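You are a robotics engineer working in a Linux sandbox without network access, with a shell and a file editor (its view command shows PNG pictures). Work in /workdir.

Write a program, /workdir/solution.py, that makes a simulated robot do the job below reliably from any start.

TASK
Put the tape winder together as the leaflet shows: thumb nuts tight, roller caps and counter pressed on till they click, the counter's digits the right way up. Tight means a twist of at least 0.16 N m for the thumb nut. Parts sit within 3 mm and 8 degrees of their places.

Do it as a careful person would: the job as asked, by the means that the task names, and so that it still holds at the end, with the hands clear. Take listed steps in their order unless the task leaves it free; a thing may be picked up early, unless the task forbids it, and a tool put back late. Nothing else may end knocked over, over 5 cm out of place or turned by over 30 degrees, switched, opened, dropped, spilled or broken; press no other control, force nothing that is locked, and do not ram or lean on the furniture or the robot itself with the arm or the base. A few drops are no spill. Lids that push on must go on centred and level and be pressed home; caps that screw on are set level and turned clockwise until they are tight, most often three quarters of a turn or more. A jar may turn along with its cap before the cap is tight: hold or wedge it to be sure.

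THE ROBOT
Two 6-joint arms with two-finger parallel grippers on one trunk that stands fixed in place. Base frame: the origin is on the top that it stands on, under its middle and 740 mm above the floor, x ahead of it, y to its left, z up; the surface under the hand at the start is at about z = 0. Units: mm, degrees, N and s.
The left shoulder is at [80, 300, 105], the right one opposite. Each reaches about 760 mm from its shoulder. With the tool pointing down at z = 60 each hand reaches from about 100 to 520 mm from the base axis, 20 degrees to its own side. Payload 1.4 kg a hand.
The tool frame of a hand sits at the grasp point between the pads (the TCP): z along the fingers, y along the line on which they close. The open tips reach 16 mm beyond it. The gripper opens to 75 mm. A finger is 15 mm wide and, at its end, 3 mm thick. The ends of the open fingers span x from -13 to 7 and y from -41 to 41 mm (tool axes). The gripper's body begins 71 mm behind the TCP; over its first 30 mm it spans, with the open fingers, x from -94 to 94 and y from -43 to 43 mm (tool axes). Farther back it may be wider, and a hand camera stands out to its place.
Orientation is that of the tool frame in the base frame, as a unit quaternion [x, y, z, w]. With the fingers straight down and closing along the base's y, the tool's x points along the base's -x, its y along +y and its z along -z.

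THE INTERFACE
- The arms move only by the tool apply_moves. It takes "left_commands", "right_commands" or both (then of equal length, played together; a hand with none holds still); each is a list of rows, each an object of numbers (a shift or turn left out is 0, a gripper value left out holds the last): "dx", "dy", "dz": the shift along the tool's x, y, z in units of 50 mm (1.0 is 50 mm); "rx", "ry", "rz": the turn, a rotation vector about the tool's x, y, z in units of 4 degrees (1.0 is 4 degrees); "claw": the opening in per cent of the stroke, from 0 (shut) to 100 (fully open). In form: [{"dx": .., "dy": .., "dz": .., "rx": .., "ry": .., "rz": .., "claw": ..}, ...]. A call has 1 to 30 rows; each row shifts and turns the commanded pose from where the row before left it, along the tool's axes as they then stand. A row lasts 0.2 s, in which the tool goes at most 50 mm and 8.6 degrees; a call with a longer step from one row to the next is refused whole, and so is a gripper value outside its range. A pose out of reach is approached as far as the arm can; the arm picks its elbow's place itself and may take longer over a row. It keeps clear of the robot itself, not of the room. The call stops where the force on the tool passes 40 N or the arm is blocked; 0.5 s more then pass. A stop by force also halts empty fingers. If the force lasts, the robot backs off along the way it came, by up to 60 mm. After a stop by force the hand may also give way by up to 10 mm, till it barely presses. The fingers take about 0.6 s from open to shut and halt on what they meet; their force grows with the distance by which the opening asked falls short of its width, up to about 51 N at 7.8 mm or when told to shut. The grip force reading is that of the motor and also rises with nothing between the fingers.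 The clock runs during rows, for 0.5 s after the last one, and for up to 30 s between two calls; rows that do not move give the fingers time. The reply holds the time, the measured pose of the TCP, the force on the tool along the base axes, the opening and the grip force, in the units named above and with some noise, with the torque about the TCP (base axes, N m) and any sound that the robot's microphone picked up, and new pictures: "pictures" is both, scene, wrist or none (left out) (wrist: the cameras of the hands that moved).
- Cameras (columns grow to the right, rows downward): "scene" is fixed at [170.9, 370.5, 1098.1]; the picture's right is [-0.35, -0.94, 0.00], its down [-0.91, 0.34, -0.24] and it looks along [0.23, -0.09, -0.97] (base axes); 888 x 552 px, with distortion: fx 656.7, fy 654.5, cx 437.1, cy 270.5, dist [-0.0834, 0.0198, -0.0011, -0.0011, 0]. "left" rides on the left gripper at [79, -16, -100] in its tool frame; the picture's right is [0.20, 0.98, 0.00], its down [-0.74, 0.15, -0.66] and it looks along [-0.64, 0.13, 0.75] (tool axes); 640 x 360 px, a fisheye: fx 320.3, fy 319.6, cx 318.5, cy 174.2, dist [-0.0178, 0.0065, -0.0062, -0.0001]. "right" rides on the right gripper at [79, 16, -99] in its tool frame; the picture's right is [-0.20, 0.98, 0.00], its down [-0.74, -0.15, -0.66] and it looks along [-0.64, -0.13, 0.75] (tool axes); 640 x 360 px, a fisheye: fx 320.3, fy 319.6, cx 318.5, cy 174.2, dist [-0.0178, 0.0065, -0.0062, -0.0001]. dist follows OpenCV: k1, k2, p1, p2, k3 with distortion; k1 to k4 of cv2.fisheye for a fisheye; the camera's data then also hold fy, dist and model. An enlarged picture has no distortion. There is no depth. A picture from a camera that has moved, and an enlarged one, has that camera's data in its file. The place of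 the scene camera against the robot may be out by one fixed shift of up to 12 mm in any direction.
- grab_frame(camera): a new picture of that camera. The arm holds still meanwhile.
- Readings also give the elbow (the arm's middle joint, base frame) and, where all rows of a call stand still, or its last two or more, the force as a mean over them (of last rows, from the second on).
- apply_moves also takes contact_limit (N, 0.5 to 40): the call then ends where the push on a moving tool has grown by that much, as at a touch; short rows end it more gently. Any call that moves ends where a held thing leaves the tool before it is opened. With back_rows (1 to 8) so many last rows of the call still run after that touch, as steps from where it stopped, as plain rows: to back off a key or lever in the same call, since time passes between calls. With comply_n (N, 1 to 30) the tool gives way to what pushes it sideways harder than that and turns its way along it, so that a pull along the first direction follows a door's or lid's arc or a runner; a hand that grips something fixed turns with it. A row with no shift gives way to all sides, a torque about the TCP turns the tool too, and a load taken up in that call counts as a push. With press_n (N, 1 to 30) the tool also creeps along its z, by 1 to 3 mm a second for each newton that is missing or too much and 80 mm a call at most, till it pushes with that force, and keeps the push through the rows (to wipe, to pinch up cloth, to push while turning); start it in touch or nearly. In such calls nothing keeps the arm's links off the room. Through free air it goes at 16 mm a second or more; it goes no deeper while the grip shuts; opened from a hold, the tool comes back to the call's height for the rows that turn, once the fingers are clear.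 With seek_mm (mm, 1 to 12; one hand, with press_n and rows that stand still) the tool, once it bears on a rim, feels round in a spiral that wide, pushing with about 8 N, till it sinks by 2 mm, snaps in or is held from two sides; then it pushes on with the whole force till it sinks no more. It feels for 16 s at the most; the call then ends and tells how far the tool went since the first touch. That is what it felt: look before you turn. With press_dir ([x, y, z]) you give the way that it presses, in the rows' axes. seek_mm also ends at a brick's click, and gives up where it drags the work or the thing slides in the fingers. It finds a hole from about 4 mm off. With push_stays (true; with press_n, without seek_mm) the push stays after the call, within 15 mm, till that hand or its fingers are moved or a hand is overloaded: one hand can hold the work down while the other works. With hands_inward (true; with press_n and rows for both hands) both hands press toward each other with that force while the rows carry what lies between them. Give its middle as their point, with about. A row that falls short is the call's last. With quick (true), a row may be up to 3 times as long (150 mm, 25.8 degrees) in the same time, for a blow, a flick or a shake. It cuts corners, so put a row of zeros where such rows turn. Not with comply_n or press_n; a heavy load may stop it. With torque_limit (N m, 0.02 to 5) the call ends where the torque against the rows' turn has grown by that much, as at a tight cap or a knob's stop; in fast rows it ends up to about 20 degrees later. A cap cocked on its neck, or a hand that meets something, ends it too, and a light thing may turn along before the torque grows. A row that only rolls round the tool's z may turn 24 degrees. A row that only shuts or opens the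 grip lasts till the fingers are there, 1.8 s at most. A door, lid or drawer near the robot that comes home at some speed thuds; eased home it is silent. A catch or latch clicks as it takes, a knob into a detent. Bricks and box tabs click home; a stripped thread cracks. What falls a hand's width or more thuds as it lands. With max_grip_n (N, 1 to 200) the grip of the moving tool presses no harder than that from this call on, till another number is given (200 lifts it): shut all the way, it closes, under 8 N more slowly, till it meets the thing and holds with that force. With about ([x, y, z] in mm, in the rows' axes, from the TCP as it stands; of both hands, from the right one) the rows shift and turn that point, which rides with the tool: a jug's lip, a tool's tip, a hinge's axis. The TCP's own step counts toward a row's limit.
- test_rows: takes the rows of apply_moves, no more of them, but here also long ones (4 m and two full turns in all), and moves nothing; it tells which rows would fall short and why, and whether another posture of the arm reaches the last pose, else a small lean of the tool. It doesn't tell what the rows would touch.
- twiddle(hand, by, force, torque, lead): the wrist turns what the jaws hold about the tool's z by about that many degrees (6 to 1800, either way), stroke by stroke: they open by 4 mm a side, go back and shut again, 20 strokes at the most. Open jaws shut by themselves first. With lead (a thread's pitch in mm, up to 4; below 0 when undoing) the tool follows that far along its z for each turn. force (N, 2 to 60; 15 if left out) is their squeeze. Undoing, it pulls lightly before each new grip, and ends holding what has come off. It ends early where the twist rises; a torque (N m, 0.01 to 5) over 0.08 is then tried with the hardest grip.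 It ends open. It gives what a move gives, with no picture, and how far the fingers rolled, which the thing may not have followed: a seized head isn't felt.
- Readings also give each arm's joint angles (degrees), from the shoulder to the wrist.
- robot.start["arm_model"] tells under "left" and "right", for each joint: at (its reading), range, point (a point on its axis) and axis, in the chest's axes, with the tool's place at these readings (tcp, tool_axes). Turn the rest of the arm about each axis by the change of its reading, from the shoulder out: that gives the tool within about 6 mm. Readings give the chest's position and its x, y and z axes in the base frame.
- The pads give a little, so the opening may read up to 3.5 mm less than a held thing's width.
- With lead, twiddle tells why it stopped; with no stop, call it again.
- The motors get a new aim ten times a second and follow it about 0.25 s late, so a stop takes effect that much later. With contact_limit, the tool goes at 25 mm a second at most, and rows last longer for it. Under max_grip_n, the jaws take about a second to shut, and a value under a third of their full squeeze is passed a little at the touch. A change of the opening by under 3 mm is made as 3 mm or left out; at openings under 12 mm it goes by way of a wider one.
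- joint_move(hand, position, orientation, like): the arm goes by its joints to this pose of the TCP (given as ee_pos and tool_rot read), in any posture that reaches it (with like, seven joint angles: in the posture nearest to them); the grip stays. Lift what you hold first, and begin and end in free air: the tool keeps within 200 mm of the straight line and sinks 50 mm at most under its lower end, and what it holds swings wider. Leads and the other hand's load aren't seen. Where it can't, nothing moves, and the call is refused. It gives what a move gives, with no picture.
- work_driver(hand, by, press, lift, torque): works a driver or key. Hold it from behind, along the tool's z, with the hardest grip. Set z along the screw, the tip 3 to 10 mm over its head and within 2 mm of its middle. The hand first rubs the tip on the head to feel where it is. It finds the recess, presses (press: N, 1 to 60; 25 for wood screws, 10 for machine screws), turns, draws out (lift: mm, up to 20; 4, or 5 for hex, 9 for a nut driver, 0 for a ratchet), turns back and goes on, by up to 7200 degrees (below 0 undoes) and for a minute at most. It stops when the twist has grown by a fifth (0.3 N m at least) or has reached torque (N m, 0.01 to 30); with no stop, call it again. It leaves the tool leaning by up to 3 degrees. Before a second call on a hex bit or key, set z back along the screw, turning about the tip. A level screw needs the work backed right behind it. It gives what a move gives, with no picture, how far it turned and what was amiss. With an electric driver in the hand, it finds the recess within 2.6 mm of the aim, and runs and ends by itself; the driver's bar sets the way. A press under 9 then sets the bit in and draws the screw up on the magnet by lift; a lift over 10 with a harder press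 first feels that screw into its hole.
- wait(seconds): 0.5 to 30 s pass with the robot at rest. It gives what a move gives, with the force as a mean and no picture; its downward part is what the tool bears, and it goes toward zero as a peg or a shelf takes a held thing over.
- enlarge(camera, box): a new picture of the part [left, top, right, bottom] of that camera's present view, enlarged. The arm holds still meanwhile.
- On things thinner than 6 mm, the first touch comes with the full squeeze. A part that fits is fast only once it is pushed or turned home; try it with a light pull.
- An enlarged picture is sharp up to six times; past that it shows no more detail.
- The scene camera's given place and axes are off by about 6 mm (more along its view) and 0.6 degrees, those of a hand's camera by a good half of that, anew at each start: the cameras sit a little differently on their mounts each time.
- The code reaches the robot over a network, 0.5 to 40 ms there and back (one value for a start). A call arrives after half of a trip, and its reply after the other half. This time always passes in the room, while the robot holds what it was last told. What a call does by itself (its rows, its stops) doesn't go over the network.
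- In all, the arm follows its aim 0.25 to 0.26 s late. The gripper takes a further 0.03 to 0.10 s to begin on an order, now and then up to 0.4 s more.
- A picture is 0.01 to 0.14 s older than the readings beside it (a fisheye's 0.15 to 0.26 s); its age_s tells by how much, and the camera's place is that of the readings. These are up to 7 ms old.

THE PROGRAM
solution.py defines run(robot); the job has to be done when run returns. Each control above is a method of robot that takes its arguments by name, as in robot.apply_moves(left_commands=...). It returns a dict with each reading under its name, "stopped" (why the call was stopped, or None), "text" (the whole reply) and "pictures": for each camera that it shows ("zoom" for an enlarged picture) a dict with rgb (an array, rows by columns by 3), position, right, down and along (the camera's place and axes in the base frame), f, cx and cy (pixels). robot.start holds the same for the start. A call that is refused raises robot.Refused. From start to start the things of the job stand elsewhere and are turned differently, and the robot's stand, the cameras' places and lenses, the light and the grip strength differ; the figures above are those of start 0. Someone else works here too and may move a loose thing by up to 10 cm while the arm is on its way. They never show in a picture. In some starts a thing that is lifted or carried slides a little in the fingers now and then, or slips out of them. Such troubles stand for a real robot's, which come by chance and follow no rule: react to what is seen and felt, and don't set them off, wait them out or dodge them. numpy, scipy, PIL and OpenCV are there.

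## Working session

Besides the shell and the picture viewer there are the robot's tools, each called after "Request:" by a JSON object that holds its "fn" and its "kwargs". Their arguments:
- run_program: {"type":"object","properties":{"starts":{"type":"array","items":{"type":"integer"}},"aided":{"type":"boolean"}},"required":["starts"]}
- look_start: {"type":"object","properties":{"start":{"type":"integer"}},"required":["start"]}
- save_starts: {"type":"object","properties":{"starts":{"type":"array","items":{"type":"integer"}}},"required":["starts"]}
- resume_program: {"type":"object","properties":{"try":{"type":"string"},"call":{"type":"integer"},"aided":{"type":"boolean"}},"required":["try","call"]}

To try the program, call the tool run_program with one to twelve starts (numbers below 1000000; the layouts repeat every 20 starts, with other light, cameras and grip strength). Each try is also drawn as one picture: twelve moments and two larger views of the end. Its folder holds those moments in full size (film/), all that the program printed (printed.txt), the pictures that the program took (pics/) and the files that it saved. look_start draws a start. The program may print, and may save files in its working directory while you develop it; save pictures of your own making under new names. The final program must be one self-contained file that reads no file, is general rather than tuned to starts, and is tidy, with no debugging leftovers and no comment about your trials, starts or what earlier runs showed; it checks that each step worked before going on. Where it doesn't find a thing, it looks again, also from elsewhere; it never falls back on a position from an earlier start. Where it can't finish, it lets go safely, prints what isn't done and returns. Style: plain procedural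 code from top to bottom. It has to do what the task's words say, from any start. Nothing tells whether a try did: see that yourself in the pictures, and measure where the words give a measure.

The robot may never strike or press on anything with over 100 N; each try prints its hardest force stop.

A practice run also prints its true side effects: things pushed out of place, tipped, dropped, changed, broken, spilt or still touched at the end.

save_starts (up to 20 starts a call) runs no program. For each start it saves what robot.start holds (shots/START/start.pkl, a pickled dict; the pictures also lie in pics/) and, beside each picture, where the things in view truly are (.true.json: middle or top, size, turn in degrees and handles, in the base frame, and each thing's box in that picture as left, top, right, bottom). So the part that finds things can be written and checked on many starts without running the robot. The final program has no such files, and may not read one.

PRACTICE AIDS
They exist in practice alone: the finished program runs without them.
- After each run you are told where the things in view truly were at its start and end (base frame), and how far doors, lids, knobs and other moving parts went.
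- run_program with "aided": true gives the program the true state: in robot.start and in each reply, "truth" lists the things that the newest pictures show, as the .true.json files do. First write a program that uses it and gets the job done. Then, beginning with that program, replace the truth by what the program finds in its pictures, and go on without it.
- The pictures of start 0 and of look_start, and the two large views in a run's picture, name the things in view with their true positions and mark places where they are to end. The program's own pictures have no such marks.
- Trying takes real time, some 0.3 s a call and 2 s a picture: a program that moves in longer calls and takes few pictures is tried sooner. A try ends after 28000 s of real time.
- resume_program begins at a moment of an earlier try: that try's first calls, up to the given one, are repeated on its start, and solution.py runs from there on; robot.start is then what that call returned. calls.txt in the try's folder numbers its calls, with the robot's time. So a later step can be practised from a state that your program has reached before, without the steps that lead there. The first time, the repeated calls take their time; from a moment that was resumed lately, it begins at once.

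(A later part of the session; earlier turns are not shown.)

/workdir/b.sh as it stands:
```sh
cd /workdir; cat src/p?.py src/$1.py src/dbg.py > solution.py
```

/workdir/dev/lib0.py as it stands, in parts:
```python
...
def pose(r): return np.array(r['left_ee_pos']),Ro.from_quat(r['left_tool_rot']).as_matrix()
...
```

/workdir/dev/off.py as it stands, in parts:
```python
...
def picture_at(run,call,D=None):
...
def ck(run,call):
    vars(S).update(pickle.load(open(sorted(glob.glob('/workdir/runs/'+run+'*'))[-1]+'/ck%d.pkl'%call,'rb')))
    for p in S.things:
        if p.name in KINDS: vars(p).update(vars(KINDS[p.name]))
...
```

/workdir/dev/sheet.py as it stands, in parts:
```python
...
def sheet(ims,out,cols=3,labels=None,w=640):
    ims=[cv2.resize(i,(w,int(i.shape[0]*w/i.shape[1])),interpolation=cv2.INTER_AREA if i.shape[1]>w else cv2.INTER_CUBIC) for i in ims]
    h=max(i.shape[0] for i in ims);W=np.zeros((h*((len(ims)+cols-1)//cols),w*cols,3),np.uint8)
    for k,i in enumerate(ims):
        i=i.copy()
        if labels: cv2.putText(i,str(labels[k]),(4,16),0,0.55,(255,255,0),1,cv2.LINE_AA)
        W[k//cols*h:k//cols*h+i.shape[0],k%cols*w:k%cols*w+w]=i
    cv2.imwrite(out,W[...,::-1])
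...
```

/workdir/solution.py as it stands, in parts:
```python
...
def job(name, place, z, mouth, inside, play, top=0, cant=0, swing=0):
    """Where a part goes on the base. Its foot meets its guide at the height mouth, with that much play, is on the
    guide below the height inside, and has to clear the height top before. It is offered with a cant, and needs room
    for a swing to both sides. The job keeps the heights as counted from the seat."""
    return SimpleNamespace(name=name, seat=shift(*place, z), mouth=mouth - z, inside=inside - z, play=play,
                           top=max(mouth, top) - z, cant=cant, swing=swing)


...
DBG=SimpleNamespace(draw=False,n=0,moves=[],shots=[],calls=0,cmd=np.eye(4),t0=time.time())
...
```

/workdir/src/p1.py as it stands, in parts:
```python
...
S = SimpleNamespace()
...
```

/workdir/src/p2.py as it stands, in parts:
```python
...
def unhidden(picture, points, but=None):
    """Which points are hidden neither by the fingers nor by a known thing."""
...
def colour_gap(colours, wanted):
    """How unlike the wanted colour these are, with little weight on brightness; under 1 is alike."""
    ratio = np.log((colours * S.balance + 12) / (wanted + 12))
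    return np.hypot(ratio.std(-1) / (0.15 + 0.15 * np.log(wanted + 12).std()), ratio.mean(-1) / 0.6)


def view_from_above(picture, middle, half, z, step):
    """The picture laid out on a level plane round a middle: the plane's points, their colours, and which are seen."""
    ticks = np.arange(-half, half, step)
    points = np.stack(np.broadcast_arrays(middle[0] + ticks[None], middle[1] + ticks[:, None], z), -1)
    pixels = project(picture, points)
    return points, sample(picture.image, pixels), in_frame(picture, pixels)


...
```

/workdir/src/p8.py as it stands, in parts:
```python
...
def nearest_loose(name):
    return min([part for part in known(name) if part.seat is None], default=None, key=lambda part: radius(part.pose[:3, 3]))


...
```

```bash
cd /workdir && cat src/t11.py src/t9.py; cat L; grep ===== runs/030_start12/log.txt runs/030_start13/log.txt; tail -3 runs/030_start13/log.txt
```

```text
import re
def run(robot):
    begin(robot)
    out=[]
    for b in (-60,-30,20):
      for tilt in (-20,10,16,25,35):
        row=[]
        for yaw in (-60,-40,-20,0,20,40,60):
            for z in (15,):
                keep=S.command
                rs=list(range(300,100,-8))
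                rows=[row_towards(hand_pose(polar(b,300,80),b+yaw,max(tilt,10)))]+[row_towards(hand_pose(polar(b,r,z),b+yaw,tilt)) for r in rs]
                S.command=keep
                o=robot.r.test_rows(left_commands=rows)
                t=o['text']
                if not out: note(t)
                g=re.search(r'rows? (\d+)',t)
                k=int(g.group(1)) if g else 0
                r=rs[max(k-2,0)] if k else 0
                out.append((b,tilt,yaw,z,r,t[:300]));row.append('%d%s'%(r,'b' if 'body' in t[:200] else '-'))
        note(b,tilt,row)
    pickle.dump(out,open('lim.pkl','wb'))
def tr():
    r=S.robot.grab_frame(camera='left')
    return [(t['centre'][2],t['yaw']) for t in r.get('truth',[]) if 'nut' in t['name'] and t['centre'][2]>40]
def run(robot):
    restore(robot,'028_start4',418)
    job=JOBS[7];part=S.held
    h=off_seat(job)[2,3];spin=138
    for grip in (12,8,20,30,50):
        set_claw(0,grip);note('grip',grip,S.reply['left_finger_force'])
        for k in range(5):
            spin-=2
            steer([need(over_seat(job,spin,h))],step=25,pause=False,push=(0,0,-2))
            take_in(S.robot.wait(seconds=.5))
            note(spin,untwist(off_seat(job))[5],S.reply['left_wrist_torque'],(S.aim-S.q)[5],tr() if k in(1,4) else '')
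        relax();spin=untwist(off_seat(job))[5]
#!/bin/bash
d=$(ls -d /workdir/runs/$1* | tail -1); grep -v '\] held\|\] base \[\|found\|loose' $d/log.txt | sed 's/np.float64//g' | cut -c1-220
runs/030_start12/log.txt:[56] ===== counter None
runs/030_start12/log.txt:[90] ===== lower flange None
runs/030_start12/log.txt:[144] ===== lower flange None
runs/030_start13/log.txt:[57] ===== counter None
runs/030_start13/log.txt:[86] ===== lower flange None
runs/030_start13/log.txt:[111] ===== lower flange None
runs/030_start13/log.txt:[159] ===== empty core None
runs/030_start13/log.txt:[186] ===== full roll None
runs/030_start13/log.txt:[234] ===== upper flange None
runs/030_start13/log.txt:[261] ===== crank flange None
runs/030_start13/log.txt:[284] ===== thumb nut None
runs/030_start13/log.txt:[481] ===== thumb nut None
runs/030_start13/log.txt:[644] ===== guide roller None
runs/030_start13/log.txt:[668] ===== guide roller None
runs/030_start13/log.txt:[691] ===== guide roller None
runs/030_start13/log.txt:[716] ===== roller cap None
runs/030_start13/log.txt:[750] ===== roller cap None
runs/030_start13/log.txt:[781] ===== roller cap None
[908] TROUBLE the hand cannot rise there
[928] TROUBLE the hand cannot rise there
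[930] real s 3876.61 sim t 1760.9
```

```bash
cd /workdir && cat > src/t12.py <<'E'
_do_job=do_job
def do_job(job):
    DBG.draw=True
    _do_job(job)
def screw_home(job): pass
_seated=seated
def seated(job,part): return True if job.name=='thumb nut' else _seated(job,part)
E
sh b.sh t12 && python3 -c "import ast;ast.parse(open('solution.py').read())"
```

```text
(no output)
```

Request:
{"fn": "run_program", "kwargs": {"starts": [9,10,12,14,15,16]}}

```text
start 9: the program ran to its end; ended at 322 s after 199 calls; force stops 0; side effects: none; picture: runs/034_start9/film.png
truly, at the start (base frame, mm): winder base middle [447.0, 295.0, 34.0], turned -138.0 degrees; lower flange middle [778.0, 445.0, 14.0], turned -135.0 degrees; lower flange middle [693.0, 361.0, 14.0], turned -135.0 degrees; full roll middle [701.0, 539.0, 14.0], turned -135.0 degrees; upper flange middle [375.0, 42.0, 12.0], turned -135.0 degrees; empty core middle [647.0, 484.0, 14.0], turned -135.0 degrees; crank flange middle [290.0, -42.0, 12.0], turned -135.0 degrees; guide roller middle [331.0, 120.0, 16.0], turned -135.0 degrees; guide roller middle [293.0, 82.0, 16.0], turned -135.0 degrees; guide roller middle [255.0, 44.0, 16.0], turned -135.0 degrees; thumb nut middle [170.0, 47.0, 13.0], turned 135.0 degrees; thumb nut middle [214.0, 3.0, 13.0], turned 135.0 degrees; roller cap middle [287.0, 164.0, 11.0], turned 135.0 degrees; roller cap middle [249.0, 126.0, 11.0], turned 135.0 degrees; roller cap middle [211.0, 88.0, 11.0], turned 135.0 degrees; counter middle [595.0, 433.0, 23.0], turned -135.0 degrees
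truly, at the end (base frame, mm): winder base middle [447.0, 295.0, 34.0], turned -138.0 degrees; lower flange middle [764.0, 444.0, 14.0], turned -137.0 degrees; lower flange middle [524.0, 337.0, 28.0], turned -131.0 degrees; full roll middle [691.0, 540.0, 14.0], turned -137.0 degrees; upper flange middle [375.0, 42.0, 12.0], turned -135.0 degrees; empty core middle [634.0, 488.0, 14.0], turned -137.0 degrees; crank flange middle [290.0, -42.0, 12.0], turned -135.0 degrees; guide roller middle [331.0, 120.0, 16.0], turned -135.0 degrees; guide roller middle [293.0, 82.0, 16.0], turned -135.0 degrees; guide roller middle [255.0, 44.0, 16.0], turned -135.0 degrees; thumb nut middle [170.0, 47.0, 13.0], turned 135.0 degrees; thumb nut middle [214.0, 3.0, 13.0], turned 135.0 degrees; roller cap middle [287.0, 164.0, 11.0], turned 135.0 degrees; roller cap middle [249.0, 126.0, 11.0], turned 135.0 degrees; roller cap middle [211.0, 88.0, 11.0], turned 135.0 degrees; counter middle [467.0, 272.0, 33.0], turned -139.0 degrees
Trying again: stopped in row 3 (left hand): the arm was blocked; the commanded pose is now the measured one
Trying again: there is no way to take the lower flange
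Trying again: there is no way to take the lower flange
Trying again: there is no way to take the lower flange
Trying again: there is no way to take the lower flange
Trying again: there is no way to take the lower flange
Trying again: there is no way to take the lower flange
Trying again: there is no way to take the lower flange
Trying again: there is no way to take the lower flange
Giving up: the lower flange could not be fitted
Not done: lower flange, empty core, full roll, upper flange, crank flange, thumb nut, thumb nut, guide roller, guide roller, guide roller, roller cap, roller cap, roller cap

start 10: the program ran to its end; ended at 264 s after 157 calls; force stops 0; side effects: none; picture: runs/034_start10/film.png
truly, at the start (base frame, mm): winder base middle [419.0, 243.0, 34.0], turned -135.0 degrees; lower flange middle [742.0, 410.0, 14.0], turned -135.0 degrees; lower flange middle [658.0, 325.0, 14.0], turned -135.0 degrees; full roll middle [666.0, 503.0, 14.0], turned -135.0 degrees; upper flange middle [346.0, -8.0, 12.0], turned -137.0 degrees; empty core middle [612.0, 449.0, 14.0], turned -135.0 degrees; crank flange middle [259.0, -90.0, 12.0], turned -137.0 degrees; guide roller middle [305.0, 71.0, 16.0], turned -137.0 degrees; guide roller middle [265.0, 34.0, 16.0], turned -137.0 degrees; guide roller middle [226.0, -3.0, 16.0], turned -137.0 degrees; thumb nut middle [141.0, 2.0, 13.0], turned 133.0 degrees; thumb nut middle [184.0, -43.0, 13.0], turned 133.0 degrees; roller cap middle [262.0, 116.0, 11.0], turned 133.0 degrees; roller cap middle [223.0, 79.0, 11.0], turned 133.0 degrees; roller cap middle [184.0, 42.0, 11.0], turned 133.0 degrees; counter middle [560.0, 397.0, 23.0], turned -135.0 degrees
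truly, at the end (base frame, mm): winder base middle [419.0, 243.0, 34.0], turned -135.0 degrees; lower flange middle [742.0, 409.0, 14.0], turned -135.0 degrees; lower flange middle [493.0, 290.0, 28.0], turned -118.0 degrees; full roll middle [666.0, 503.0, 14.0], turned -135.0 degrees; upper flange middle [346.0, -8.0, 12.0], turned -137.0 degrees; empty core middle [611.0, 449.0, 14.0], turned -135.0 degrees; crank flange middle [259.0, -90.0, 12.0], turned -137.0 degrees; guide roller middle [305.0, 71.0, 16.0], turned -137.0 degrees; guide roller middle [265.0, 34.0, 16.0], turned -137.0 degrees; guide roller middle [226.0, -3.0, 16.0], turned -137.0 degrees; thumb nut middle [141.0, 2.0, 13.0], turned 133.0 degrees; thumb nut middle [184.0, -43.0, 13.0], turned 133.0 degrees; roller cap middle [262.0, 116.0, 11.0], turned 133.0 degrees; roller cap middle [223.0, 79.0, 11.0], turned 133.0 degrees; roller cap middle [184.0, 42.0, 11.0], turned 133.0 degrees; counter middle [440.0, 222.0, 33.0], turned -135.0 degrees
Trying again: there is no way to take the lower flange
Trying again: there is no way to take the lower flange
Trying again: there is no way to take the lower flange
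Trying again: there is no way to take the lower flange
Trying again: there is no way to take the lower flange
Trying again: there is no way to take the lower flange
Trying again: there is no way to take the lower flange
Trying again: there is no way to take the lower flange
Giving up: the lower flange could not be fitted
Not done: lower flange, empty core, full roll, upper flange, crank flange, thumb nut, thumb nut, guide roller, guide roller, guide roller, roller cap, roller cap, roller cap

start 12: the program ran to its end; ended at 429 s after 321 calls; force stops 0; side effects: none; picture: runs/034_start12/film.png
truly, at the start (base frame, mm): winder base middle [430.0, 302.0, 34.0], turned -134.0 degrees; lower flange middle [778.0, 445.0, 14.0], turned -135.0 degrees; lower flange middle [693.0, 361.0, 14.0], turned -135.0 degrees; full roll middle [701.0, 539.0, 14.0], turned -135.0 degrees; upper flange middle [375.0, 42.0, 12.0], turned -135.0 degrees; empty core middle [647.0, 484.0, 14.0], turned -135.0 degrees; crank flange middle [290.0, -42.0, 12.0], turned -135.0 degrees; guide roller middle [331.0, 120.0, 16.0], turned -135.0 degrees; guide roller middle [293.0, 82.0, 16.0], turned -135.0 degrees; guide roller middle [255.0, 44.0, 16.0], turned -135.0 degrees; thumb nut middle [170.0, 47.0, 13.0], turned 135.0 degrees; thumb nut middle [214.0, 3.0, 13.0], turned 135.0 degrees; roller cap middle [287.0, 164.0, 11.0], turned 135.0 degrees; roller cap middle [249.0, 126.0, 11.0], turned 135.0 degrees; roller cap middle [211.0, 88.0, 11.0], turned 135.0 degrees; counter middle [595.0, 433.0, 23.0], turned -135.0 degrees
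truly, at the end (base frame, mm): winder base middle [430.0, 302.0, 34.0], turned -134.0 degrees; lower flange middle [760.0, 441.0, 14.0], turned -138.0 degrees; lower flange middle [610.0, 412.0, 14.0], turned -113.0 degrees; full roll middle [689.0, 538.0, 14.0], turned -138.0 degrees; upper flange middle [375.0, 42.0, 12.0], turned -135.0 degrees; empty core middle [631.0, 487.0, 14.0], turned -138.0 degrees; crank flange middle [290.0, -42.0, 12.0], turned -135.0 degrees; guide roller middle [331.0, 120.0, 16.0], turned -135.0 degrees; guide roller middle [293.0, 82.0, 16.0], turned -135.0 degrees; guide roller middle [255.0, 44.0, 16.0], turned -135.0 degrees; thumb nut middle [214.0, 3.0, 13.0], turned 135.0 degrees; roller cap middle [287.0, 164.0, 11.0], turned 135.0 degrees; roller cap middle [249.0, 126.0, 11.0], turned 135.0 degrees; counter middle [451.0, 281.0, 33.0], turned -134.0 degrees; roller tray middle [290.0, 42.0, 6.0], turned -135.0 degrees; yellow t-shirt middle [-125.0, -166.0, 30.0], its own corners (two of the hem, then the upper outer ends) [[-111.0, -135.0, 9.0], [-134.0, -149.0, 1.0], [-228.0, -146.0, 1.0], [-36.0, -217.0, 2.0]], the middle of its top edge [-145.0, -208.0, 2.0], 21% lying open
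Trying again: stopped in row 4 (left hand): the held thing left the tool; the commanded pose is now the measured one
Trying again: a lower flange was not found
Trying again: there is no way to take the lower flange
Trying again: there is no way to take the lower flange
Trying again: there is no way to take the lower flange
Trying again: there is no way to take the lower flange
Trying again: there is no way to take the lower flange
Trying again: there is no way to take the lower flange
Giving up: the lower flange could not be fitted
Not done: lower flange, lower flange, empty core, full roll, upper flange, crank flange, thumb nut, thumb nut, guide roller, guide roller, guide roller, roller cap, roller cap, roller cap

start 14: the program ran to its end; ended at 270 s after 166 calls; force stops 0; side effects: none; picture: runs/034_start14/film.png
truly, at the start (base frame, mm): winder base middle [443.0, 295.0, 34.0], turned -128.0 degrees; lower flange middle [778.0, 445.0, 14.0], turned -135.0 degrees; lower flange middle [693.0, 361.0, 14.0], turned -135.0 degrees; full roll middle [701.0, 539.0, 14.0], turned -135.0 degrees; upper flange middle [375.0, 42.0, 12.0], turned -135.0 degrees; empty core middle [647.0, 484.0, 14.0], turned -135.0 degrees; crank flange middle [290.0, -42.0, 12.0], turned -135.0 degrees; guide roller middle [331.0, 120.0, 16.0], turned -135.0 degrees; guide roller middle [293.0, 82.0, 16.0], turned -135.0 degrees; guide roller middle [255.0, 44.0, 16.0], turned -135.0 degrees; thumb nut middle [170.0, 47.0, 13.0], turned 135.0 degrees; thumb nut middle [214.0, 3.0, 13.0], turned 135.0 degrees; roller cap middle [287.0, 164.0, 11.0], turned 135.0 degrees; roller cap middle [249.0, 126.0, 11.0], turned 135.0 degrees; roller cap middle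 [211.0, 88.0, 11.0], turned 135.0 degrees; counter middle [595.0, 433.0, 23.0], turned -135.0 degrees
truly, at the end (base frame, mm): winder base middle [443.0, 295.0, 34.0], turned -128.0 degrees; lower flange middle [765.0, 422.0, 14.0], turned -141.0 degrees; lower flange middle [512.0, 351.0, 28.0], turned -141.0 degrees; full roll middle [699.0, 522.0, 14.0], turned -141.0 degrees; upper flange middle [375.0, 42.0, 12.0], turned -135.0 degrees; empty core middle [639.0, 473.0, 14.0], turned -141.0 degrees; crank flange middle [290.0, -42.0, 12.0], turned -135.0 degrees; guide roller middle [331.0, 120.0, 16.0], turned -135.0 degrees; guide roller middle [293.0, 82.0, 16.0], turned -135.0 degrees; guide roller middle [255.0, 44.0, 16.0], turned -135.0 degrees; thumb nut middle [170.0, 47.0, 13.0], turned 135.0 degrees; thumb nut middle [214.0, 3.0, 13.0], turned 135.0 degrees; roller cap middle [287.0, 164.0, 11.0], turned 135.0 degrees; roller cap middle [249.0, 126.0, 11.0], turned 135.0 degrees; roller cap middle [211.0, 88.0, 11.0], turned 135.0 degrees; counter middle [467.0, 277.0, 33.0], turned -128.0 degrees
Trying again: there is no way to take the lower flange
Trying again: there is no way to take the lower flange
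Trying again: there is no way to take the lower flange
Trying again: there is no way to take the lower flange
Trying again: there is no way to take the lower flange
Trying again: there is no way to take the lower flange
Trying again: there is no way to take the lower flange
Trying again: there is no way to take the lower flange
Giving up: the lower flange could not be fitted
Not done: lower flange, empty core, full roll, upper flange, crank flange, thumb nut, thumb nut, guide roller, guide roller, guide roller, roller cap, roller cap, roller cap

start 15: the program ran to its end; ended at 424 s after 199 calls; force stops 0; side effects: none; picture: runs/034_start15/film.png
truly, at the start (base frame, mm): winder base middle [435.0, 291.0, 34.0], turned -133.0 degrees; lower flange middle [778.0, 445.0, 14.0], turned -135.0 degrees; lower flange middle [693.0, 361.0, 14.0], turned -135.0 degrees; full roll middle [701.0, 539.0, 14.0], turned -135.0 degrees; upper flange middle [375.0, 42.0, 12.0], turned -135.0 degrees; empty core middle [647.0, 484.0, 14.0], turned -135.0 degrees; crank flange middle [290.0, -42.0, 12.0], turned -135.0 degrees; guide roller middle [331.0, 120.0, 16.0], turned -135.0 degrees; guide roller middle [293.0, 82.0, 16.0], turned -135.0 degrees; guide roller middle [255.0, 44.0, 16.0], turned -135.0 degrees; thumb nut middle [170.0, 47.0, 13.0], turned 135.0 degrees; thumb nut middle [214.0, 3.0, 13.0], turned 135.0 degrees; roller cap middle [287.0, 164.0, 11.0], turned 135.0 degrees; roller cap middle [249.0, 126.0, 11.0], turned 135.0 degrees; roller cap middle [211.0, 88.0, 11.0], turned 135.0 degrees; counter middle [595.0, 433.0, 23.0], turned -135.0 degrees
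truly, at the end (base frame, mm): winder base middle [435.0, 291.0, 34.0], turned -133.0 degrees; lower flange middle [778.0, 446.0, 14.0], turned -135.0 degrees; lower flange middle [693.0, 361.0, 14.0], turned -135.0 degrees; full roll middle [701.0, 539.0, 14.0], turned -135.0 degrees; upper flange middle [375.0, 42.0, 12.0], turned -135.0 degrees; empty core middle [647.0, 484.0, 14.0], turned -135.0 degrees; crank flange middle [290.0, -42.0, 12.0], turned -135.0 degrees; guide roller middle [331.0, 120.0, 16.0], turned -135.0 degrees; guide roller middle [293.0, 82.0, 16.0], turned -135.0 degrees; guide roller middle [255.0, 44.0, 16.0], turned -135.0 degrees; thumb nut middle [170.0, 47.0, 13.0], turned 135.0 degrees; thumb nut middle [214.0, 3.0, 13.0], turned 135.0 degrees; roller cap middle [287.0, 164.0, 11.0], turned 135.0 degrees; roller cap middle [249.0, 126.0, 11.0], turned 135.0 degrees; roller cap middle [211.0, 88.0, 11.0], turned 135.0 degrees; counter middle [276.0, 373.0, 20.0], turned 43.0 degrees
Trying again: the counter was not where it had been
Trying again: there is no way to take the counter
Trying again: there is no way to take the counter
Trying again: there is no way to take the counter
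Trying again: there is no way to take the counter
Trying again: there is no way to take the counter
Trying again: there is no way to take the counter
Trying again: there is no way to take the counter
Giving up: the counter could not be fitted
Not done: counter, lower flange, lower flange, empty core, full roll, upper flange, crank flange, thumb nut, thumb nut, guide roller, guide roller, guide roller, roller cap, roller cap, roller cap

start 16: the program ran to its end; ended at 336 s after 204 calls; force stops 0; side effects: none; picture: runs/034_start16/film.png
truly, at the start (base frame, mm): winder base middle [438.0, 285.0, 34.0], turned -135.0 degrees; lower flange middle [778.0, 445.0, 14.0], turned -135.0 degrees; lower flange middle [693.0, 361.0, 14.0], turned -135.0 degrees; full roll middle [701.0, 539.0, 14.0], turned -135.0 degrees; upper flange middle [375.0, 42.0, 12.0], turned -135.0 degrees; empty core middle [647.0, 484.0, 14.0], turned -135.0 degrees; crank flange middle [290.0, -42.0, 12.0], turned -135.0 degrees; guide roller middle [331.0, 120.0, 16.0], turned -135.0 degrees; guide roller middle [293.0, 82.0, 16.0], turned -135.0 degrees; guide roller middle [255.0, 44.0, 16.0], turned -135.0 degrees; thumb nut middle [170.0, 47.0, 13.0], turned 135.0 degrees; thumb nut middle [214.0, 3.0, 13.0], turned 135.0 degrees; roller cap middle [287.0, 164.0, 11.0], turned 135.0 degrees; roller cap middle [249.0, 126.0, 11.0], turned 135.0 degrees; roller cap middle [211.0, 88.0, 11.0], turned 135.0 degrees; counter middle [595.0, 433.0, 23.0], turned -135.0 degrees
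truly, at the end (base frame, mm): winder base middle [438.0, 285.0, 34.0], turned -135.0 degrees; lower flange middle [742.0, 424.0, 14.0], turned -140.0 degrees; lower flange middle [512.0, 332.0, 28.0], turned -159.0 degrees; full roll middle [673.0, 524.0, 14.0], turned -140.0 degrees; upper flange middle [375.0, 42.0, 12.0], turned -135.0 degrees; empty core middle [614.0, 474.0, 14.0], turned -140.0 degrees; crank flange middle [290.0, -42.0, 12.0], turned -135.0 degrees; guide roller middle [331.0, 120.0, 16.0], turned -135.0 degrees; guide roller middle [293.0, 82.0, 16.0], turned -135.0 degrees; guide roller middle [255.0, 44.0, 16.0], turned -135.0 degrees; thumb nut middle [170.0, 47.0, 13.0], turned 135.0 degrees; thumb nut middle [214.0, 3.0, 13.0], turned 135.0 degrees; roller cap middle [287.0, 164.0, 11.0], turned 135.0 degrees; roller cap middle [249.0, 126.0, 11.0], turned 135.0 degrees; roller cap middle [211.0, 88.0, 11.0], turned 135.0 degrees; counter middle [459.0, 263.0, 33.0], turned -134.0 degrees
Trying again: stopped in row 3 (left hand): the arm was blocked; the commanded pose is now the measured one
Trying again: there is no way to take the lower flange
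Trying again: there is no way to take the lower flange
Trying again: there is no way to take the lower flange
Trying again: there is no way to take the lower flange
Trying again: there is no way to take the lower flange
Trying again: there is no way to take the lower flange
Trying again: there is no way to take the lower flange
Trying again: there is no way to take the lower flange
Giving up: the lower flange could not be fitted
Not done: lower flange, empty core, full roll, upper flange, crank flange, thumb nut, thumb nut, guide roller, guide roller, guide roller, roller cap, roller cap, roller cap
```

```bash
cd /workdir; for s in 9 10 14; do echo "== $s"; sed 's/np.float64//g' runs/034_start$s/log.txt | grep -v 'settle\|found' | awk '/===== lower/{n++} n>=2' | cut -c1-200 | head -32; done
```

```text
== 9
[159] ===== lower flange None
[159] plan lower flange None inf
[160]    >> apply_moves {} | stops so far: 1
[161]    >> joint_move {'hand': 'left', 'position': [582.8188593092448, 410.11542977334346, 153.26410662243705], 'like': [-12.158313595843461, 49.32460294918248, 0.0, 29.789843600013597, 70.2153588290
[162] tray [923.31 309.59   0.     0.     0.     0.  ] 1.0
[162] plan lower flange None inf
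[162] TROUBLE there is no way to take the lower flange
[163]    >> apply_moves {} | stops so far: 1
[164]    >> apply_moves {} | stops so far: 1
[164] plan lower flange None inf
[165]    >> apply_moves {} | stops so far: 1
[166]    >> joint_move {'hand': 'left', 'position': [585.1772588737086, 408.71214276045333, 148.6756229225836], 'like': [-11.965311499026516, 49.32460294918248, 0.0, 30.929843600013598, 69.07535882902
[167] tray [923.31 309.59   0.     0.     0.     0.  ] 1.0
[167] plan lower flange None inf
[167] TROUBLE there is no way to take the lower flange
[168]    >> apply_moves {} | stops so far: 1
[169]    >> apply_moves {} | stops so far: 1
[169] plan lower flange None inf
[170]    >> apply_moves {} | stops so far: 1
[171]    >> joint_move {'hand': 'left', 'position': [588.354302736484, 405.62442412089223, 155.0044762222107], 'like': [-11.66314671574183, 49.32460294918248, 0.0, 29.789843600013597, 69.0753588290237
[172] tray [923.31 305.59   0.     0.     0.     0.  ] 1.0
[172] plan lower flange None inf
[172] TROUBLE there is no way to take the lower flange
[173]    >> apply_moves {} | stops so far: 1
[174]    >> apply_moves {} | stops so far: 1
[174] plan lower flange None inf
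[175]    >> apply_moves {} | stops so far: 1
[176]    >> joint_move {'hand': 'left', 'position': [588.3702015315132, 405.55839827411006, 154.99373357869558], 'like': [-11.582128925259532, 49.32460294918248, 0.0, 29.789843600013597, 69.0753588290
[177] tray [923.31 313.59   0.     0.     0.     0.  ] 1.0
[177] plan lower flange None inf
[177] TROUBLE there is no way to take the lower flange
[178]    >> apply_moves {} | stops so far: 1
== 10
[117] ===== lower flange None
[117] plan lower flange None inf
[120] tray [830.98 297.81   0.     0.     0.    60.  ] 0.98
[120] plan lower flange None inf
[120] TROUBLE there is no way to take the lower flange
[122] plan lower flange None inf
[125] tray [830.98 297.81   0.     0.     0.    60.  ] 0.98
[125] plan lower flange None inf
[125] TROUBLE there is no way to take the lower flange
[127] plan lower flange None inf
[130] tray [822.98 293.81   0.     0.     0.    54.  ] 0.97
[130] plan lower flange None inf
[130] TROUBLE there is no way to take the lower flange
[132] plan lower flange None inf
[135] tray [830.98 297.81   0.     0.     0.    60.  ] 0.98
[135] plan lower flange None inf
[135] TROUBLE there is no way to take the lower flange
[137] plan lower flange None inf
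[140] tray [826.98 293.81   0.     0.     0.    60.  ] 0.97
[140] plan lower flange None inf
[140] TROUBLE there is no way to take the lower flange
[142] plan lower flange None inf
[145] tray [826.98 301.81   0.     0.     0.    48.  ] 0.99
[145] plan lower flange None inf
[145] TROUBLE there is no way to take the lower flange
[147] plan lower flange None inf
[150] tray [822.98 297.81   0.     0.     0.    54.  ] 0.96
[150] plan lower flange None inf
[150] TROUBLE there is no way to take the lower flange
[152] plan lower flange None inf
[155] tray [826.98 297.81   0.     0.     0.    57.  ] 0.98
[155] plan lower flange None inf
== 14
[126] ===== lower flange None
[126] plan lower flange None inf
[129] tray [909.95 303.06   0.     0.     0.     0.  ] 0.97
[129] plan lower flange None inf
[129] TROUBLE there is no way to take the lower flange
[131] plan lower flange None inf
[134] tray [909.95 303.06   0.     0.     0.     0.  ] 0.97
[134] plan lower flange None inf
[134] TROUBLE there is no way to take the lower flange
[136] plan lower flange None inf
[139] tray [909.95 303.06   0.     0.     0.     0.  ] 0.97
[139] plan lower flange None inf
[139] TROUBLE there is no way to take the lower flange
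[141] plan lower flange None inf
[144] tray [909.95 303.06   0.     0.     0.     0.  ] 0.98
[144] plan lower flange None inf
[144] TROUBLE there is no way to take the lower flange
[146] plan lower flange None inf
[149] tray [905.95 307.06   0.     0.     0.     0.  ] 0.98
[149] plan lower flange None inf
[149] TROUBLE there is no way to take the lower flange
[151] plan lower flange None inf
[154] tray [897.95 367.06   0.     0.     0.    69.  ] 0.93
[154] plan lower flange None inf
[154] TROUBLE there is no way to take the lower flange
[156] plan lower flange None inf
[159] tray [909.95 303.06   0.     0.     0.     0.  ] 0.97
[159] plan lower flange None inf
[159] TROUBLE there is no way to take the lower flange
[161] plan lower flange None inf
[164] tray [909.95 303.06   0.     0.     0.     0.  ] 0.97
[164] plan lower flange None inf
```

```bash
cd /workdir && cat > dev/s5.py <<'E'
import sys;sys.path.insert(0,'/workdir/dev')
exec(open('/workdir/dev/off.py').read())
DBG.draw=False
ims=[]
for run,c,k in (('034_start9',159,162),('034_start10',117,120),('034_start14',126,129)):
    ck(run,c);part=nearest_loose('lower flange')
    picture=picture_at(run,k)
    points, colours, seen = view_from_above(picture, part.pose[:3, 3], 260, 8, 4)
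    seen[seen] = unhidden(picture, points[seen])
    away = np.linalg.norm(points - part.pose[:3, 3], axis=-1) - part.reach
    m=np.median(colours[seen & (away < 25)], axis=0);print(m,S.balance,part.pose[:3,3])
    g=colour_gap(colours, S.balance * m)
    ims+=[picture.image.astype(np.uint8),(colours*seen[...,None]).astype(np.uint8),np.dstack([(g<1.2)*255]*3).astype(np.uint8)]
sheet(ims,'/workdir/pics/s.png',3,None,400)
E
python3 dev/s5.py
```

```text
[ 86.09  90.85 100.23] [1.09 1.21 1.14] [779.31 449.59   1.84]
[ 83.55 105.29 128.55] [0.85 0.98 0.92] [718.98 421.81   6.55]
[ 96.1  100.41  99.13] [1.14 1.24 1.13] [765.95 451.06   4.94]
```

View /workdir/pics/s.png

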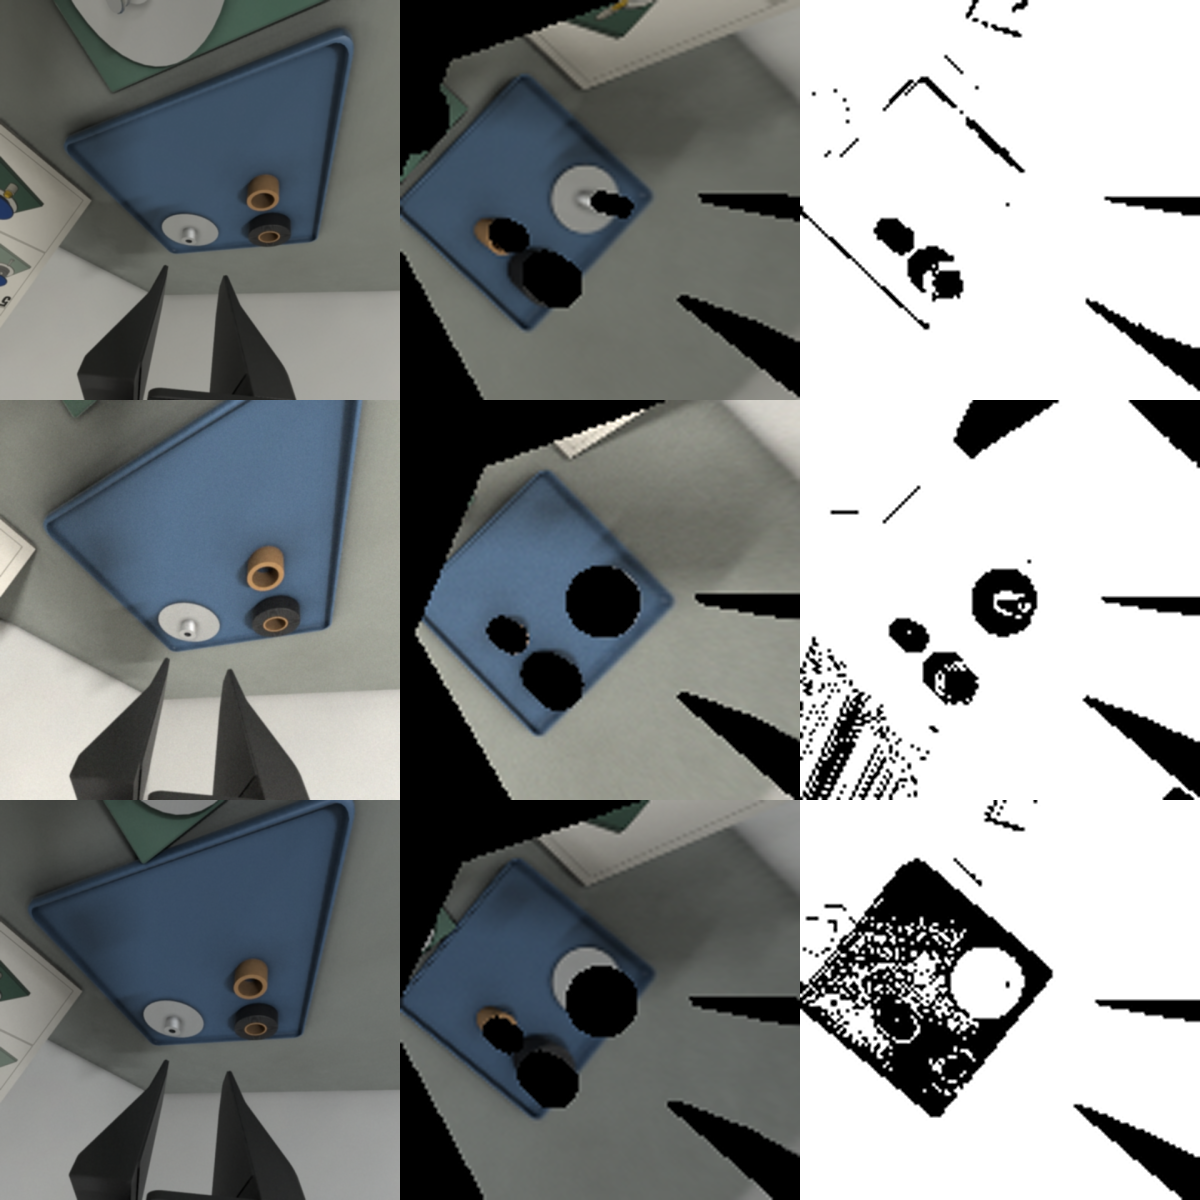

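```bash
cd /workdir && python3 - <<'E'
import sys;sys.path.insert(0,'dev');from sheet import sheet
import cv2,glob
ims=[cv2.imread(glob.glob('shots/%d/pics/*scene.png'%s)[0])[:400,60:760,::-1] for s in range(20)]
sheet(ims,'pics/s.png',5,None,260)
E
for s in 9 14 16; do echo "== $s"; sed 's/np.float64//g' runs/034_start$s/log.txt | grep -v 'settle\|found\|stops so far' | awk '/===== lower/{n++} n==1' | grep 'drag\|finger\|tray\|plan\|TROU\|loose' | cut -c1-200 | head -22; done
```

```text
== 9
[110] plan lower flange None inf
[113] tray [632.91 364.67   0.     0.     0.    48.  ] 0.82
[113] drag 30 -90 [-97.89  30.51   0.  ]
[117] loose lower flange [699.01 363.91   0.66] moved [ 2.1  -0.77 -0.63] lean 0.43 0.73 0.28
[119] finger [-2.1   1.32 -1.06] [-1.5, -0.5, 3.2]
[120] finger [ 2.1  -0.99 -1.15] [5.7, 0.5, 3.3]
[121] loose lower flange [697.6  364.67  -0.3 ] moved [ 1.73  0.66 -0.96] lean 0.45 0.76 0.27
[122] finger [ 2.22 -0.06 -0.41] [5.9, -0.6, 4.0]
[123] loose lower flange [673.99 372.84   0.31] moved [ 6.5  -2.74  0.61] lean 0.48 0.68 0.27
[124] finger [-0.59 -0.09 -2.82] [4.3, 0.1, 3.7]
[125] loose lower flange [654.28 379.02   0.69] moved [13.43 -4.05  0.38] lean 0.56 0.69 0.28
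[127] plan lower flange None inf
[130] tray [798.28 419.02   0.     0.     0.     0.  ] 0.73
[130] plan lower flange ((-12.426051364914224), 37, 0) 15.77
[134] loose lower flange [652.56 379.92   0.18] moved [-1.73  0.9  -0.52] lean 0.31 0.74 0.27
[136] loose lower flange [654.14 379.69  -1.29] moved [ 1.58 -0.23 -1.47] lean 0.41 0.8 0.28
== 14
[83] plan lower flange None inf
[86] tray [617.96 361.8    0.     0.     0.    27.  ] 0.8
[86] drag 25 90 [-69.96 -34.67   0.  ]
[90] loose lower flange [678.67 364.25   2.11] moved [ 0.71 -1.55 -0.02] lean 0.12 0.71 0.26
[92] finger [ 0.25 -0.05 -0.68] [6.0, 0.1, 3.6]
[93] finger [ 0.47  1.47 -1.48] [7.0, 1.0, 4.8]
[94] loose lower flange [672.78 363.45   1.26] moved [ 1.04  1.25 -0.85] lean 0.24 0.74 0.26
[95] finger [ 0.37  0.33 -1.11] [5.8, 1.3, 3.6]
[96] loose lower flange [654.73 352.71   1.56] moved [3.03 1.18 0.3 ] lean 0.29 0.74 0.27
[97] finger [ 2.17  0.5  -0.94] [4.4, 1.6, 2.1]
[98] loose lower flange [643.98 347.57   1.64] moved [8.12 5.29 0.08] lean 0.31 0.74 0.28
[99] finger [12.97 10.01  0.09] [8.5, 3.4, 2.0]
[100] loose lower flange [640.14 344.6   -0.38] moved [ 5.6  -2.35 -2.02] lean 0.53 0.73 0.29
[102] plan lower flange ((14.396500893359999), 31, 0) 8.63
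[107] loose lower flange [645.2  345.03   2.17] moved [5.06 0.43 2.55] lean 0.34 0.74 0.26
[109] loose lower flange [645.27 344.47   1.71] moved [ 0.07 -0.57 -0.46] lean 0.36 0.81 0.27
== 16
[118] plan lower flange None inf
[121] tray [617.53 349.5    0.     0.     0.    24.  ] 0.84
[121] drag 30 -45 [-70.41 -16.64   0.  ]
[125] loose lower flange [681.03 360.09   5.77] moved [ 3.5  -1.41  1.22] lean 0.22 0.77 0.3
[127] finger [-1.77 -1.23 -1.95] [-5.2, -1.1, -0.5]
[128] finger [-0.26 -0.22 -2.58] [6.9, 1.8, 3.6]
[129] loose lower flange [672.01 357.64   3.26] moved [-2.75 -1.59 -2.5 ] lean 0.32 0.86 0.37
[130] finger [ 0.95  1.9  -2.09] [6.8, 0.0, 3.6]
[131] loose lower flange [654.29 354.87   3.89] moved [1.74 0.01 0.62] lean 0.21 0.74 0.31
[132] finger [-0.63  2.65 -2.11] [5.9, 1.7, 5.2]
[133] loose lower flange [632.53 349.48   3.8 ] moved [ 0.74 -1.03 -0.09] lean 0.21 0.76 0.36
[134] finger [ 0.7   2.3  -1.95] [4.8, -0.1, 2.7]
[135] loose lower flange [616.29 343.95   3.86] moved [ 3.25 -0.18  0.06] lean 0.26 0.81 0.31
[137] plan lower flange ((24.517531351190776), 28, 0) 8.89
[141] loose lower flange [619.3  345.39   4.92] moved [3.   1.44 1.05] lean 0.19 0.7 0.3
[143] loose lower flange [618.28 345.55   4.07] moved [-1.02  0.16 -0.85] lean 0.34 0.8 0.3
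```

View /workdir/pics/s.png

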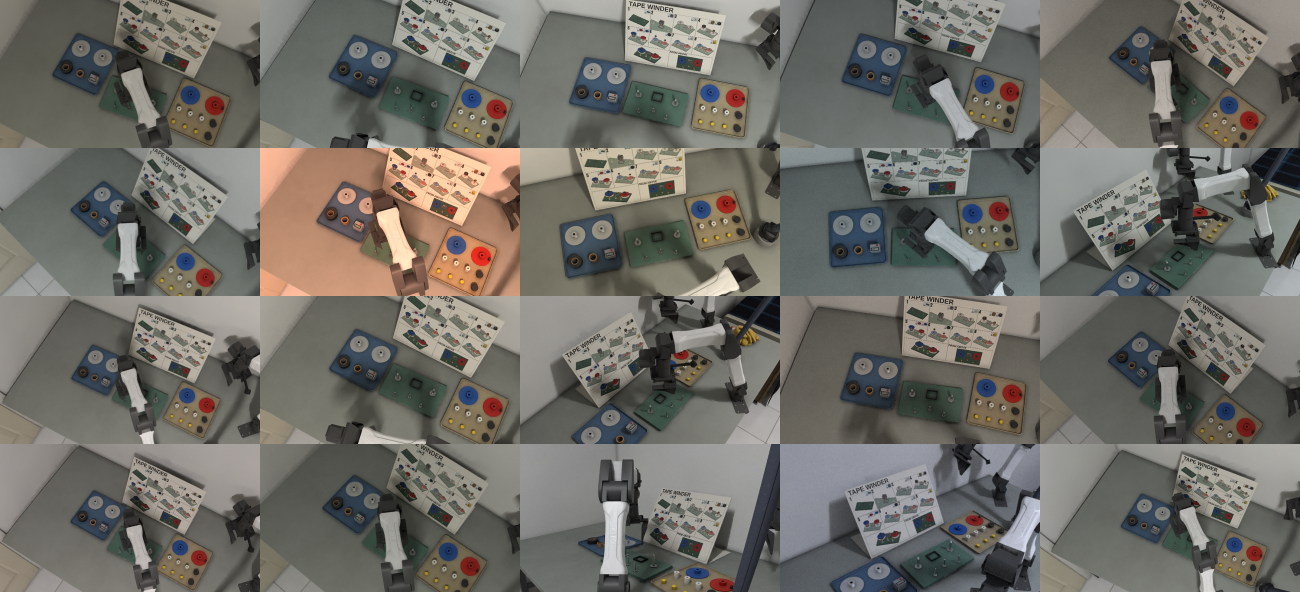

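```bash
cd /workdir && sed 's/np.float64//g' runs/034_start15/log.txt | grep -v 'settle\|found\|stops so far' | awk '/===== counter/{n++} n>=1' | cut -c1-170 | head -48;  echo; sed 's/np.float64//g' runs/034_start12/log.txt | grep -v 'settle\|found\|stops so far' | awk '/===== lower/{n++} n>=1' | cut -c1-170 | grep -v 'stray.* 0.0$' | head -60 | tail -42
```

```text
[56] ===== counter None
[56] plan counter ((-44.65124937015645), 25, 10) 26.64
[61] loose counter [604.3  433.85   2.35] moved [ 0.48 -0.33  0.02] lean 0.0 0.01 1.76
[66] stray? counter [666.68 435.31  14.56] lean 90.0 86.01 0.54
[67] stray? counter [666.51 435.29  14.72] lean 90.0 86.16 0.53
[68] stray? counter [667.78 435.8   12.19] lean 90.0 87.06 0.38
[69] stray? counter [670.83 438.42  10.27] lean 90.0 85.89 0.45
[70] stray? counter [661.33 434.57  16.34] lean 180.0 179.39 0.76
[71] stray? counter [661.52 434.59  16.14] lean 180.0 179.39 0.75
[72] stray? counter [671.06 433.72  10.83] lean 90.0 92.46 0.46
[73] stray? counter [669.13 436.03  11.05] lean 90.0 87.25 0.43
[74] stray? counter [660.32 435.74  17.11] lean 90.0 91.29 0.41
[75] stray? counter [653.92 556.91  21.48] lean 90.0 93.71 0.0
[75] TROUBLE the counter was not where it had been
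[77] righting counter ((109.30491520806595), (36.107665434628814), 40, 0)
[81] loose counter [663.28 432.98  35.81] moved [ 1.82 -1.44  0.97] lean 179.46 0.91 0.83
[83] loose counter [661.91 432.01  34.8 ] moved [-1.38 -0.97 -1.01] lean 179.34 0.82 0.99
[87] loose counter [662.54 431.59  35.07] moved [ 0.63 -0.41  0.27] lean 179.01 0.91 1.23
[88] grasp miss [-1.37 -0.46  0.09  0.03 -0.81 -0.36]
[89] gap 31.2 32 32.6
[91] held counter [-0.81 -0.01  0.84  0.11  0.64  0.01] 0.91
[91] set down [282.3  364.78  31.76] 106.21
[103] stray? counter [416.35 535.8   11.15] lean 90.0 96.84 0.0
[104] stray? counter [285.65 373.01  18.68] lean 90.0 91.51 0.56
[105] stray? counter [285.72 373.03  18.58] lean 90.0 91.58 0.57
[106] stray? counter [414.15 533.6   15.18] lean 90.0 96.78 0.0
[107] stray? counter [461.45 564.36  17.58] lean 90.0 95.86 0.0
[108] stray? counter [385.47 508.52  17.38] lean 90.0 89.99 0.0
[109] stray? counter [380.03 503.76  20.67] lean 90.0 89.85 0.0
[110] stray? counter [442.36 551.86  16.93] lean 90.0 96.63 0.0
[111] stray? counter [381.42 506.57  21.01] lean 90.0 90.42 0.0
[112] stray? counter [460.77 563.51  21.21] lean 90.0 95.94 0.0
[116] stray? counter [506.83 569.41  17.31] lean 90.0 96.2 0.0
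[117] stray? counter [427.95 516.31  20.9 ] lean 90.0 89.87 0.0
[118] stray? counter [460.81 541.82  11.1 ] lean 90.0 96.72 0.0
[119] stray? counter [432.93 516.77  17.87] lean 90.0 90.73 0.0
[120] stray? counter [487.18 557.17  17.49] lean 90.0 96.93 0.0
[121] stray? counter [427.4  515.5   20.21] lean 90.0 90.15 0.0
[122] stray? counter [501.76 565.61  22.38] lean 90.0 96.28 0.0
[123] stray? counter [431.52 517.79  17.9 ] lean 90.0 89.95 0.0
[124] stray? counter [282.64 375.53  16.34] lean 90.0 89.67 0.58
[125] stray? counter [543.48 592.9   17.1 ] lean 90.0 95.16 0.0
[129] stray? counter [309.65 114.61  23.16] lean 90.0 89.84 0.3
[130] stray? counter [338.41  89.5   19.4 ] lean 90.0 89.57 0.16
[131] stray? counter [334.44  97.33  24.03] lean 90.0 91.12 0.0
[132] stray? counter [313.2  111.71  20.28] lean 90.0 89.34 0.24
[133] stray? counter [334.11  98.47  24.45] lean 90.0 91.62 0.0
[134] stray? counter [308.49 115.59  24.45] lean 90.0 89.66 0.29

[116] gap 23.0 24 29.1
[118] held lower flange [-0.34  0.06 -0.12 -0.03  0.   -0.  ] 0.83
[119]    >> apply_moves {} | stopped in row 4 (left hand): the held thing left the tool; the commanded pose is now the measured one
[119] TROUBLE stopped in row 4 (left hand): the held thing left the tool; the commanded pose is now the measured one
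[127] stray? lower flange [610.57 406.77   8.24] lean 0.0 0.61 0.62
[128] stray? lower flange [761.03 435.82   5.89] lean 8.0 6.02 0.41
[129] stray? lower flange [608.78 405.54  10.09] lean 8.0 1.28 0.31
[130] stray? lower flange [760.82 435.72   5.98] lean 8.0 6.07 0.39
[131] stray? lower flange [610.58 406.77   8.11] lean 8.0 0.62 0.63
[132] stray? lower flange [601.77 401.23  17.17] lean 8.0 3.29 0.19
[133] stray? lower flange [761.06 435.73   6.48] lean 8.0 0.57 0.66
[134] stray? lower flange [610.44 406.81   8.22] lean 8.0 0.61 0.61
[135] stray? lower flange [607.61 405.67  11.16] lean 8.0 0.84 0.26
[136] stray? lower flange [605.89 405.93  13.42] lean 8.0 3.06 0.2
[140] stray? lower flange [611.55 407.44   9.05] lean 0.0 0.44 0.64
[141] stray? lower flange [762.   436.57   8.  ] lean 0.0 0.38 0.67
[142] stray? lower flange [611.76 407.38   8.87] lean 8.0 0.44 0.61
[143] stray? lower flange [608.48 412.67  10.18] lean 8.0 6.79 0.22
[144] stray? lower flange [761.64 436.61   8.35] lean 8.0 0.39 0.68
[145] stray? lower flange [611.59 407.4    9.11] lean 8.0 0.44 0.66
[146] stray? lower flange [761.9  436.58   8.18] lean 8.0 0.41 0.65
[147] stray? lower flange [611.73 407.38   9.  ] lean 8.0 0.44 0.64
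[148] stray? lower flange [611.58 407.41   9.14] lean 8.0 0.45 0.66
[149] stray? lower flange [597.53 405.84  17.55] lean 8.0 6.17 0.51
[153] stray? lower flange [610.94 406.43   8.95] lean 0.0 0.43 0.6
[154] stray? lower flange [610.92 406.41   8.96] lean 8.0 0.44 0.61
[155] stray? lower flange [600.43 394.77  21.45] lean 8.0 4.13 0.14
[156] stray? lower flange [761.27 435.42   7.89] lean 8.0 0.35 0.62
[157] stray? lower flange [761.22 435.38   7.92] lean 8.0 0.38 0.63
[158] stray? lower flange [755.23 476.5   31.28] lean 26.0 26.27 0.51
[159] stray? lower flange [610.91 406.43   9.01] lean 8.0 0.42 0.58
[160] stray? lower flange [716.02 499.29  38.32] lean 26.0 26.28 0.47
[161] stray? lower flange [761.25 435.42   7.91] lean 8.0 0.38 0.63
[162] stray? lower flange [761.42 435.47   7.78] lean 8.0 0.34 0.62
[166] stray? lower flange [610.64 407.14   9.29] lean 0.0 0.42 0.62
[167] stray? lower flange [599.7  397.41  23.  ] lean 8.0 7.0 0.35
[168] stray? lower flange [610.68 407.12   9.26] lean 8.0 0.4 0.59
[169] stray? lower flange [596.   397.37  23.53] lean 8.0 6.69 0.54
[170] stray? lower flange [602.24 404.58  19.3 ] lean 8.0 3.21 0.23
[171] stray? lower flange [610.64 407.1    9.25] lean 8.0 0.41 0.6
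[172] stray? lower flange [606.57 405.87  15.14] lean 8.0 7.68 0.15
[173] stray? lower flange [610.52 407.07   9.41] lean 8.0 0.43 0.62
```

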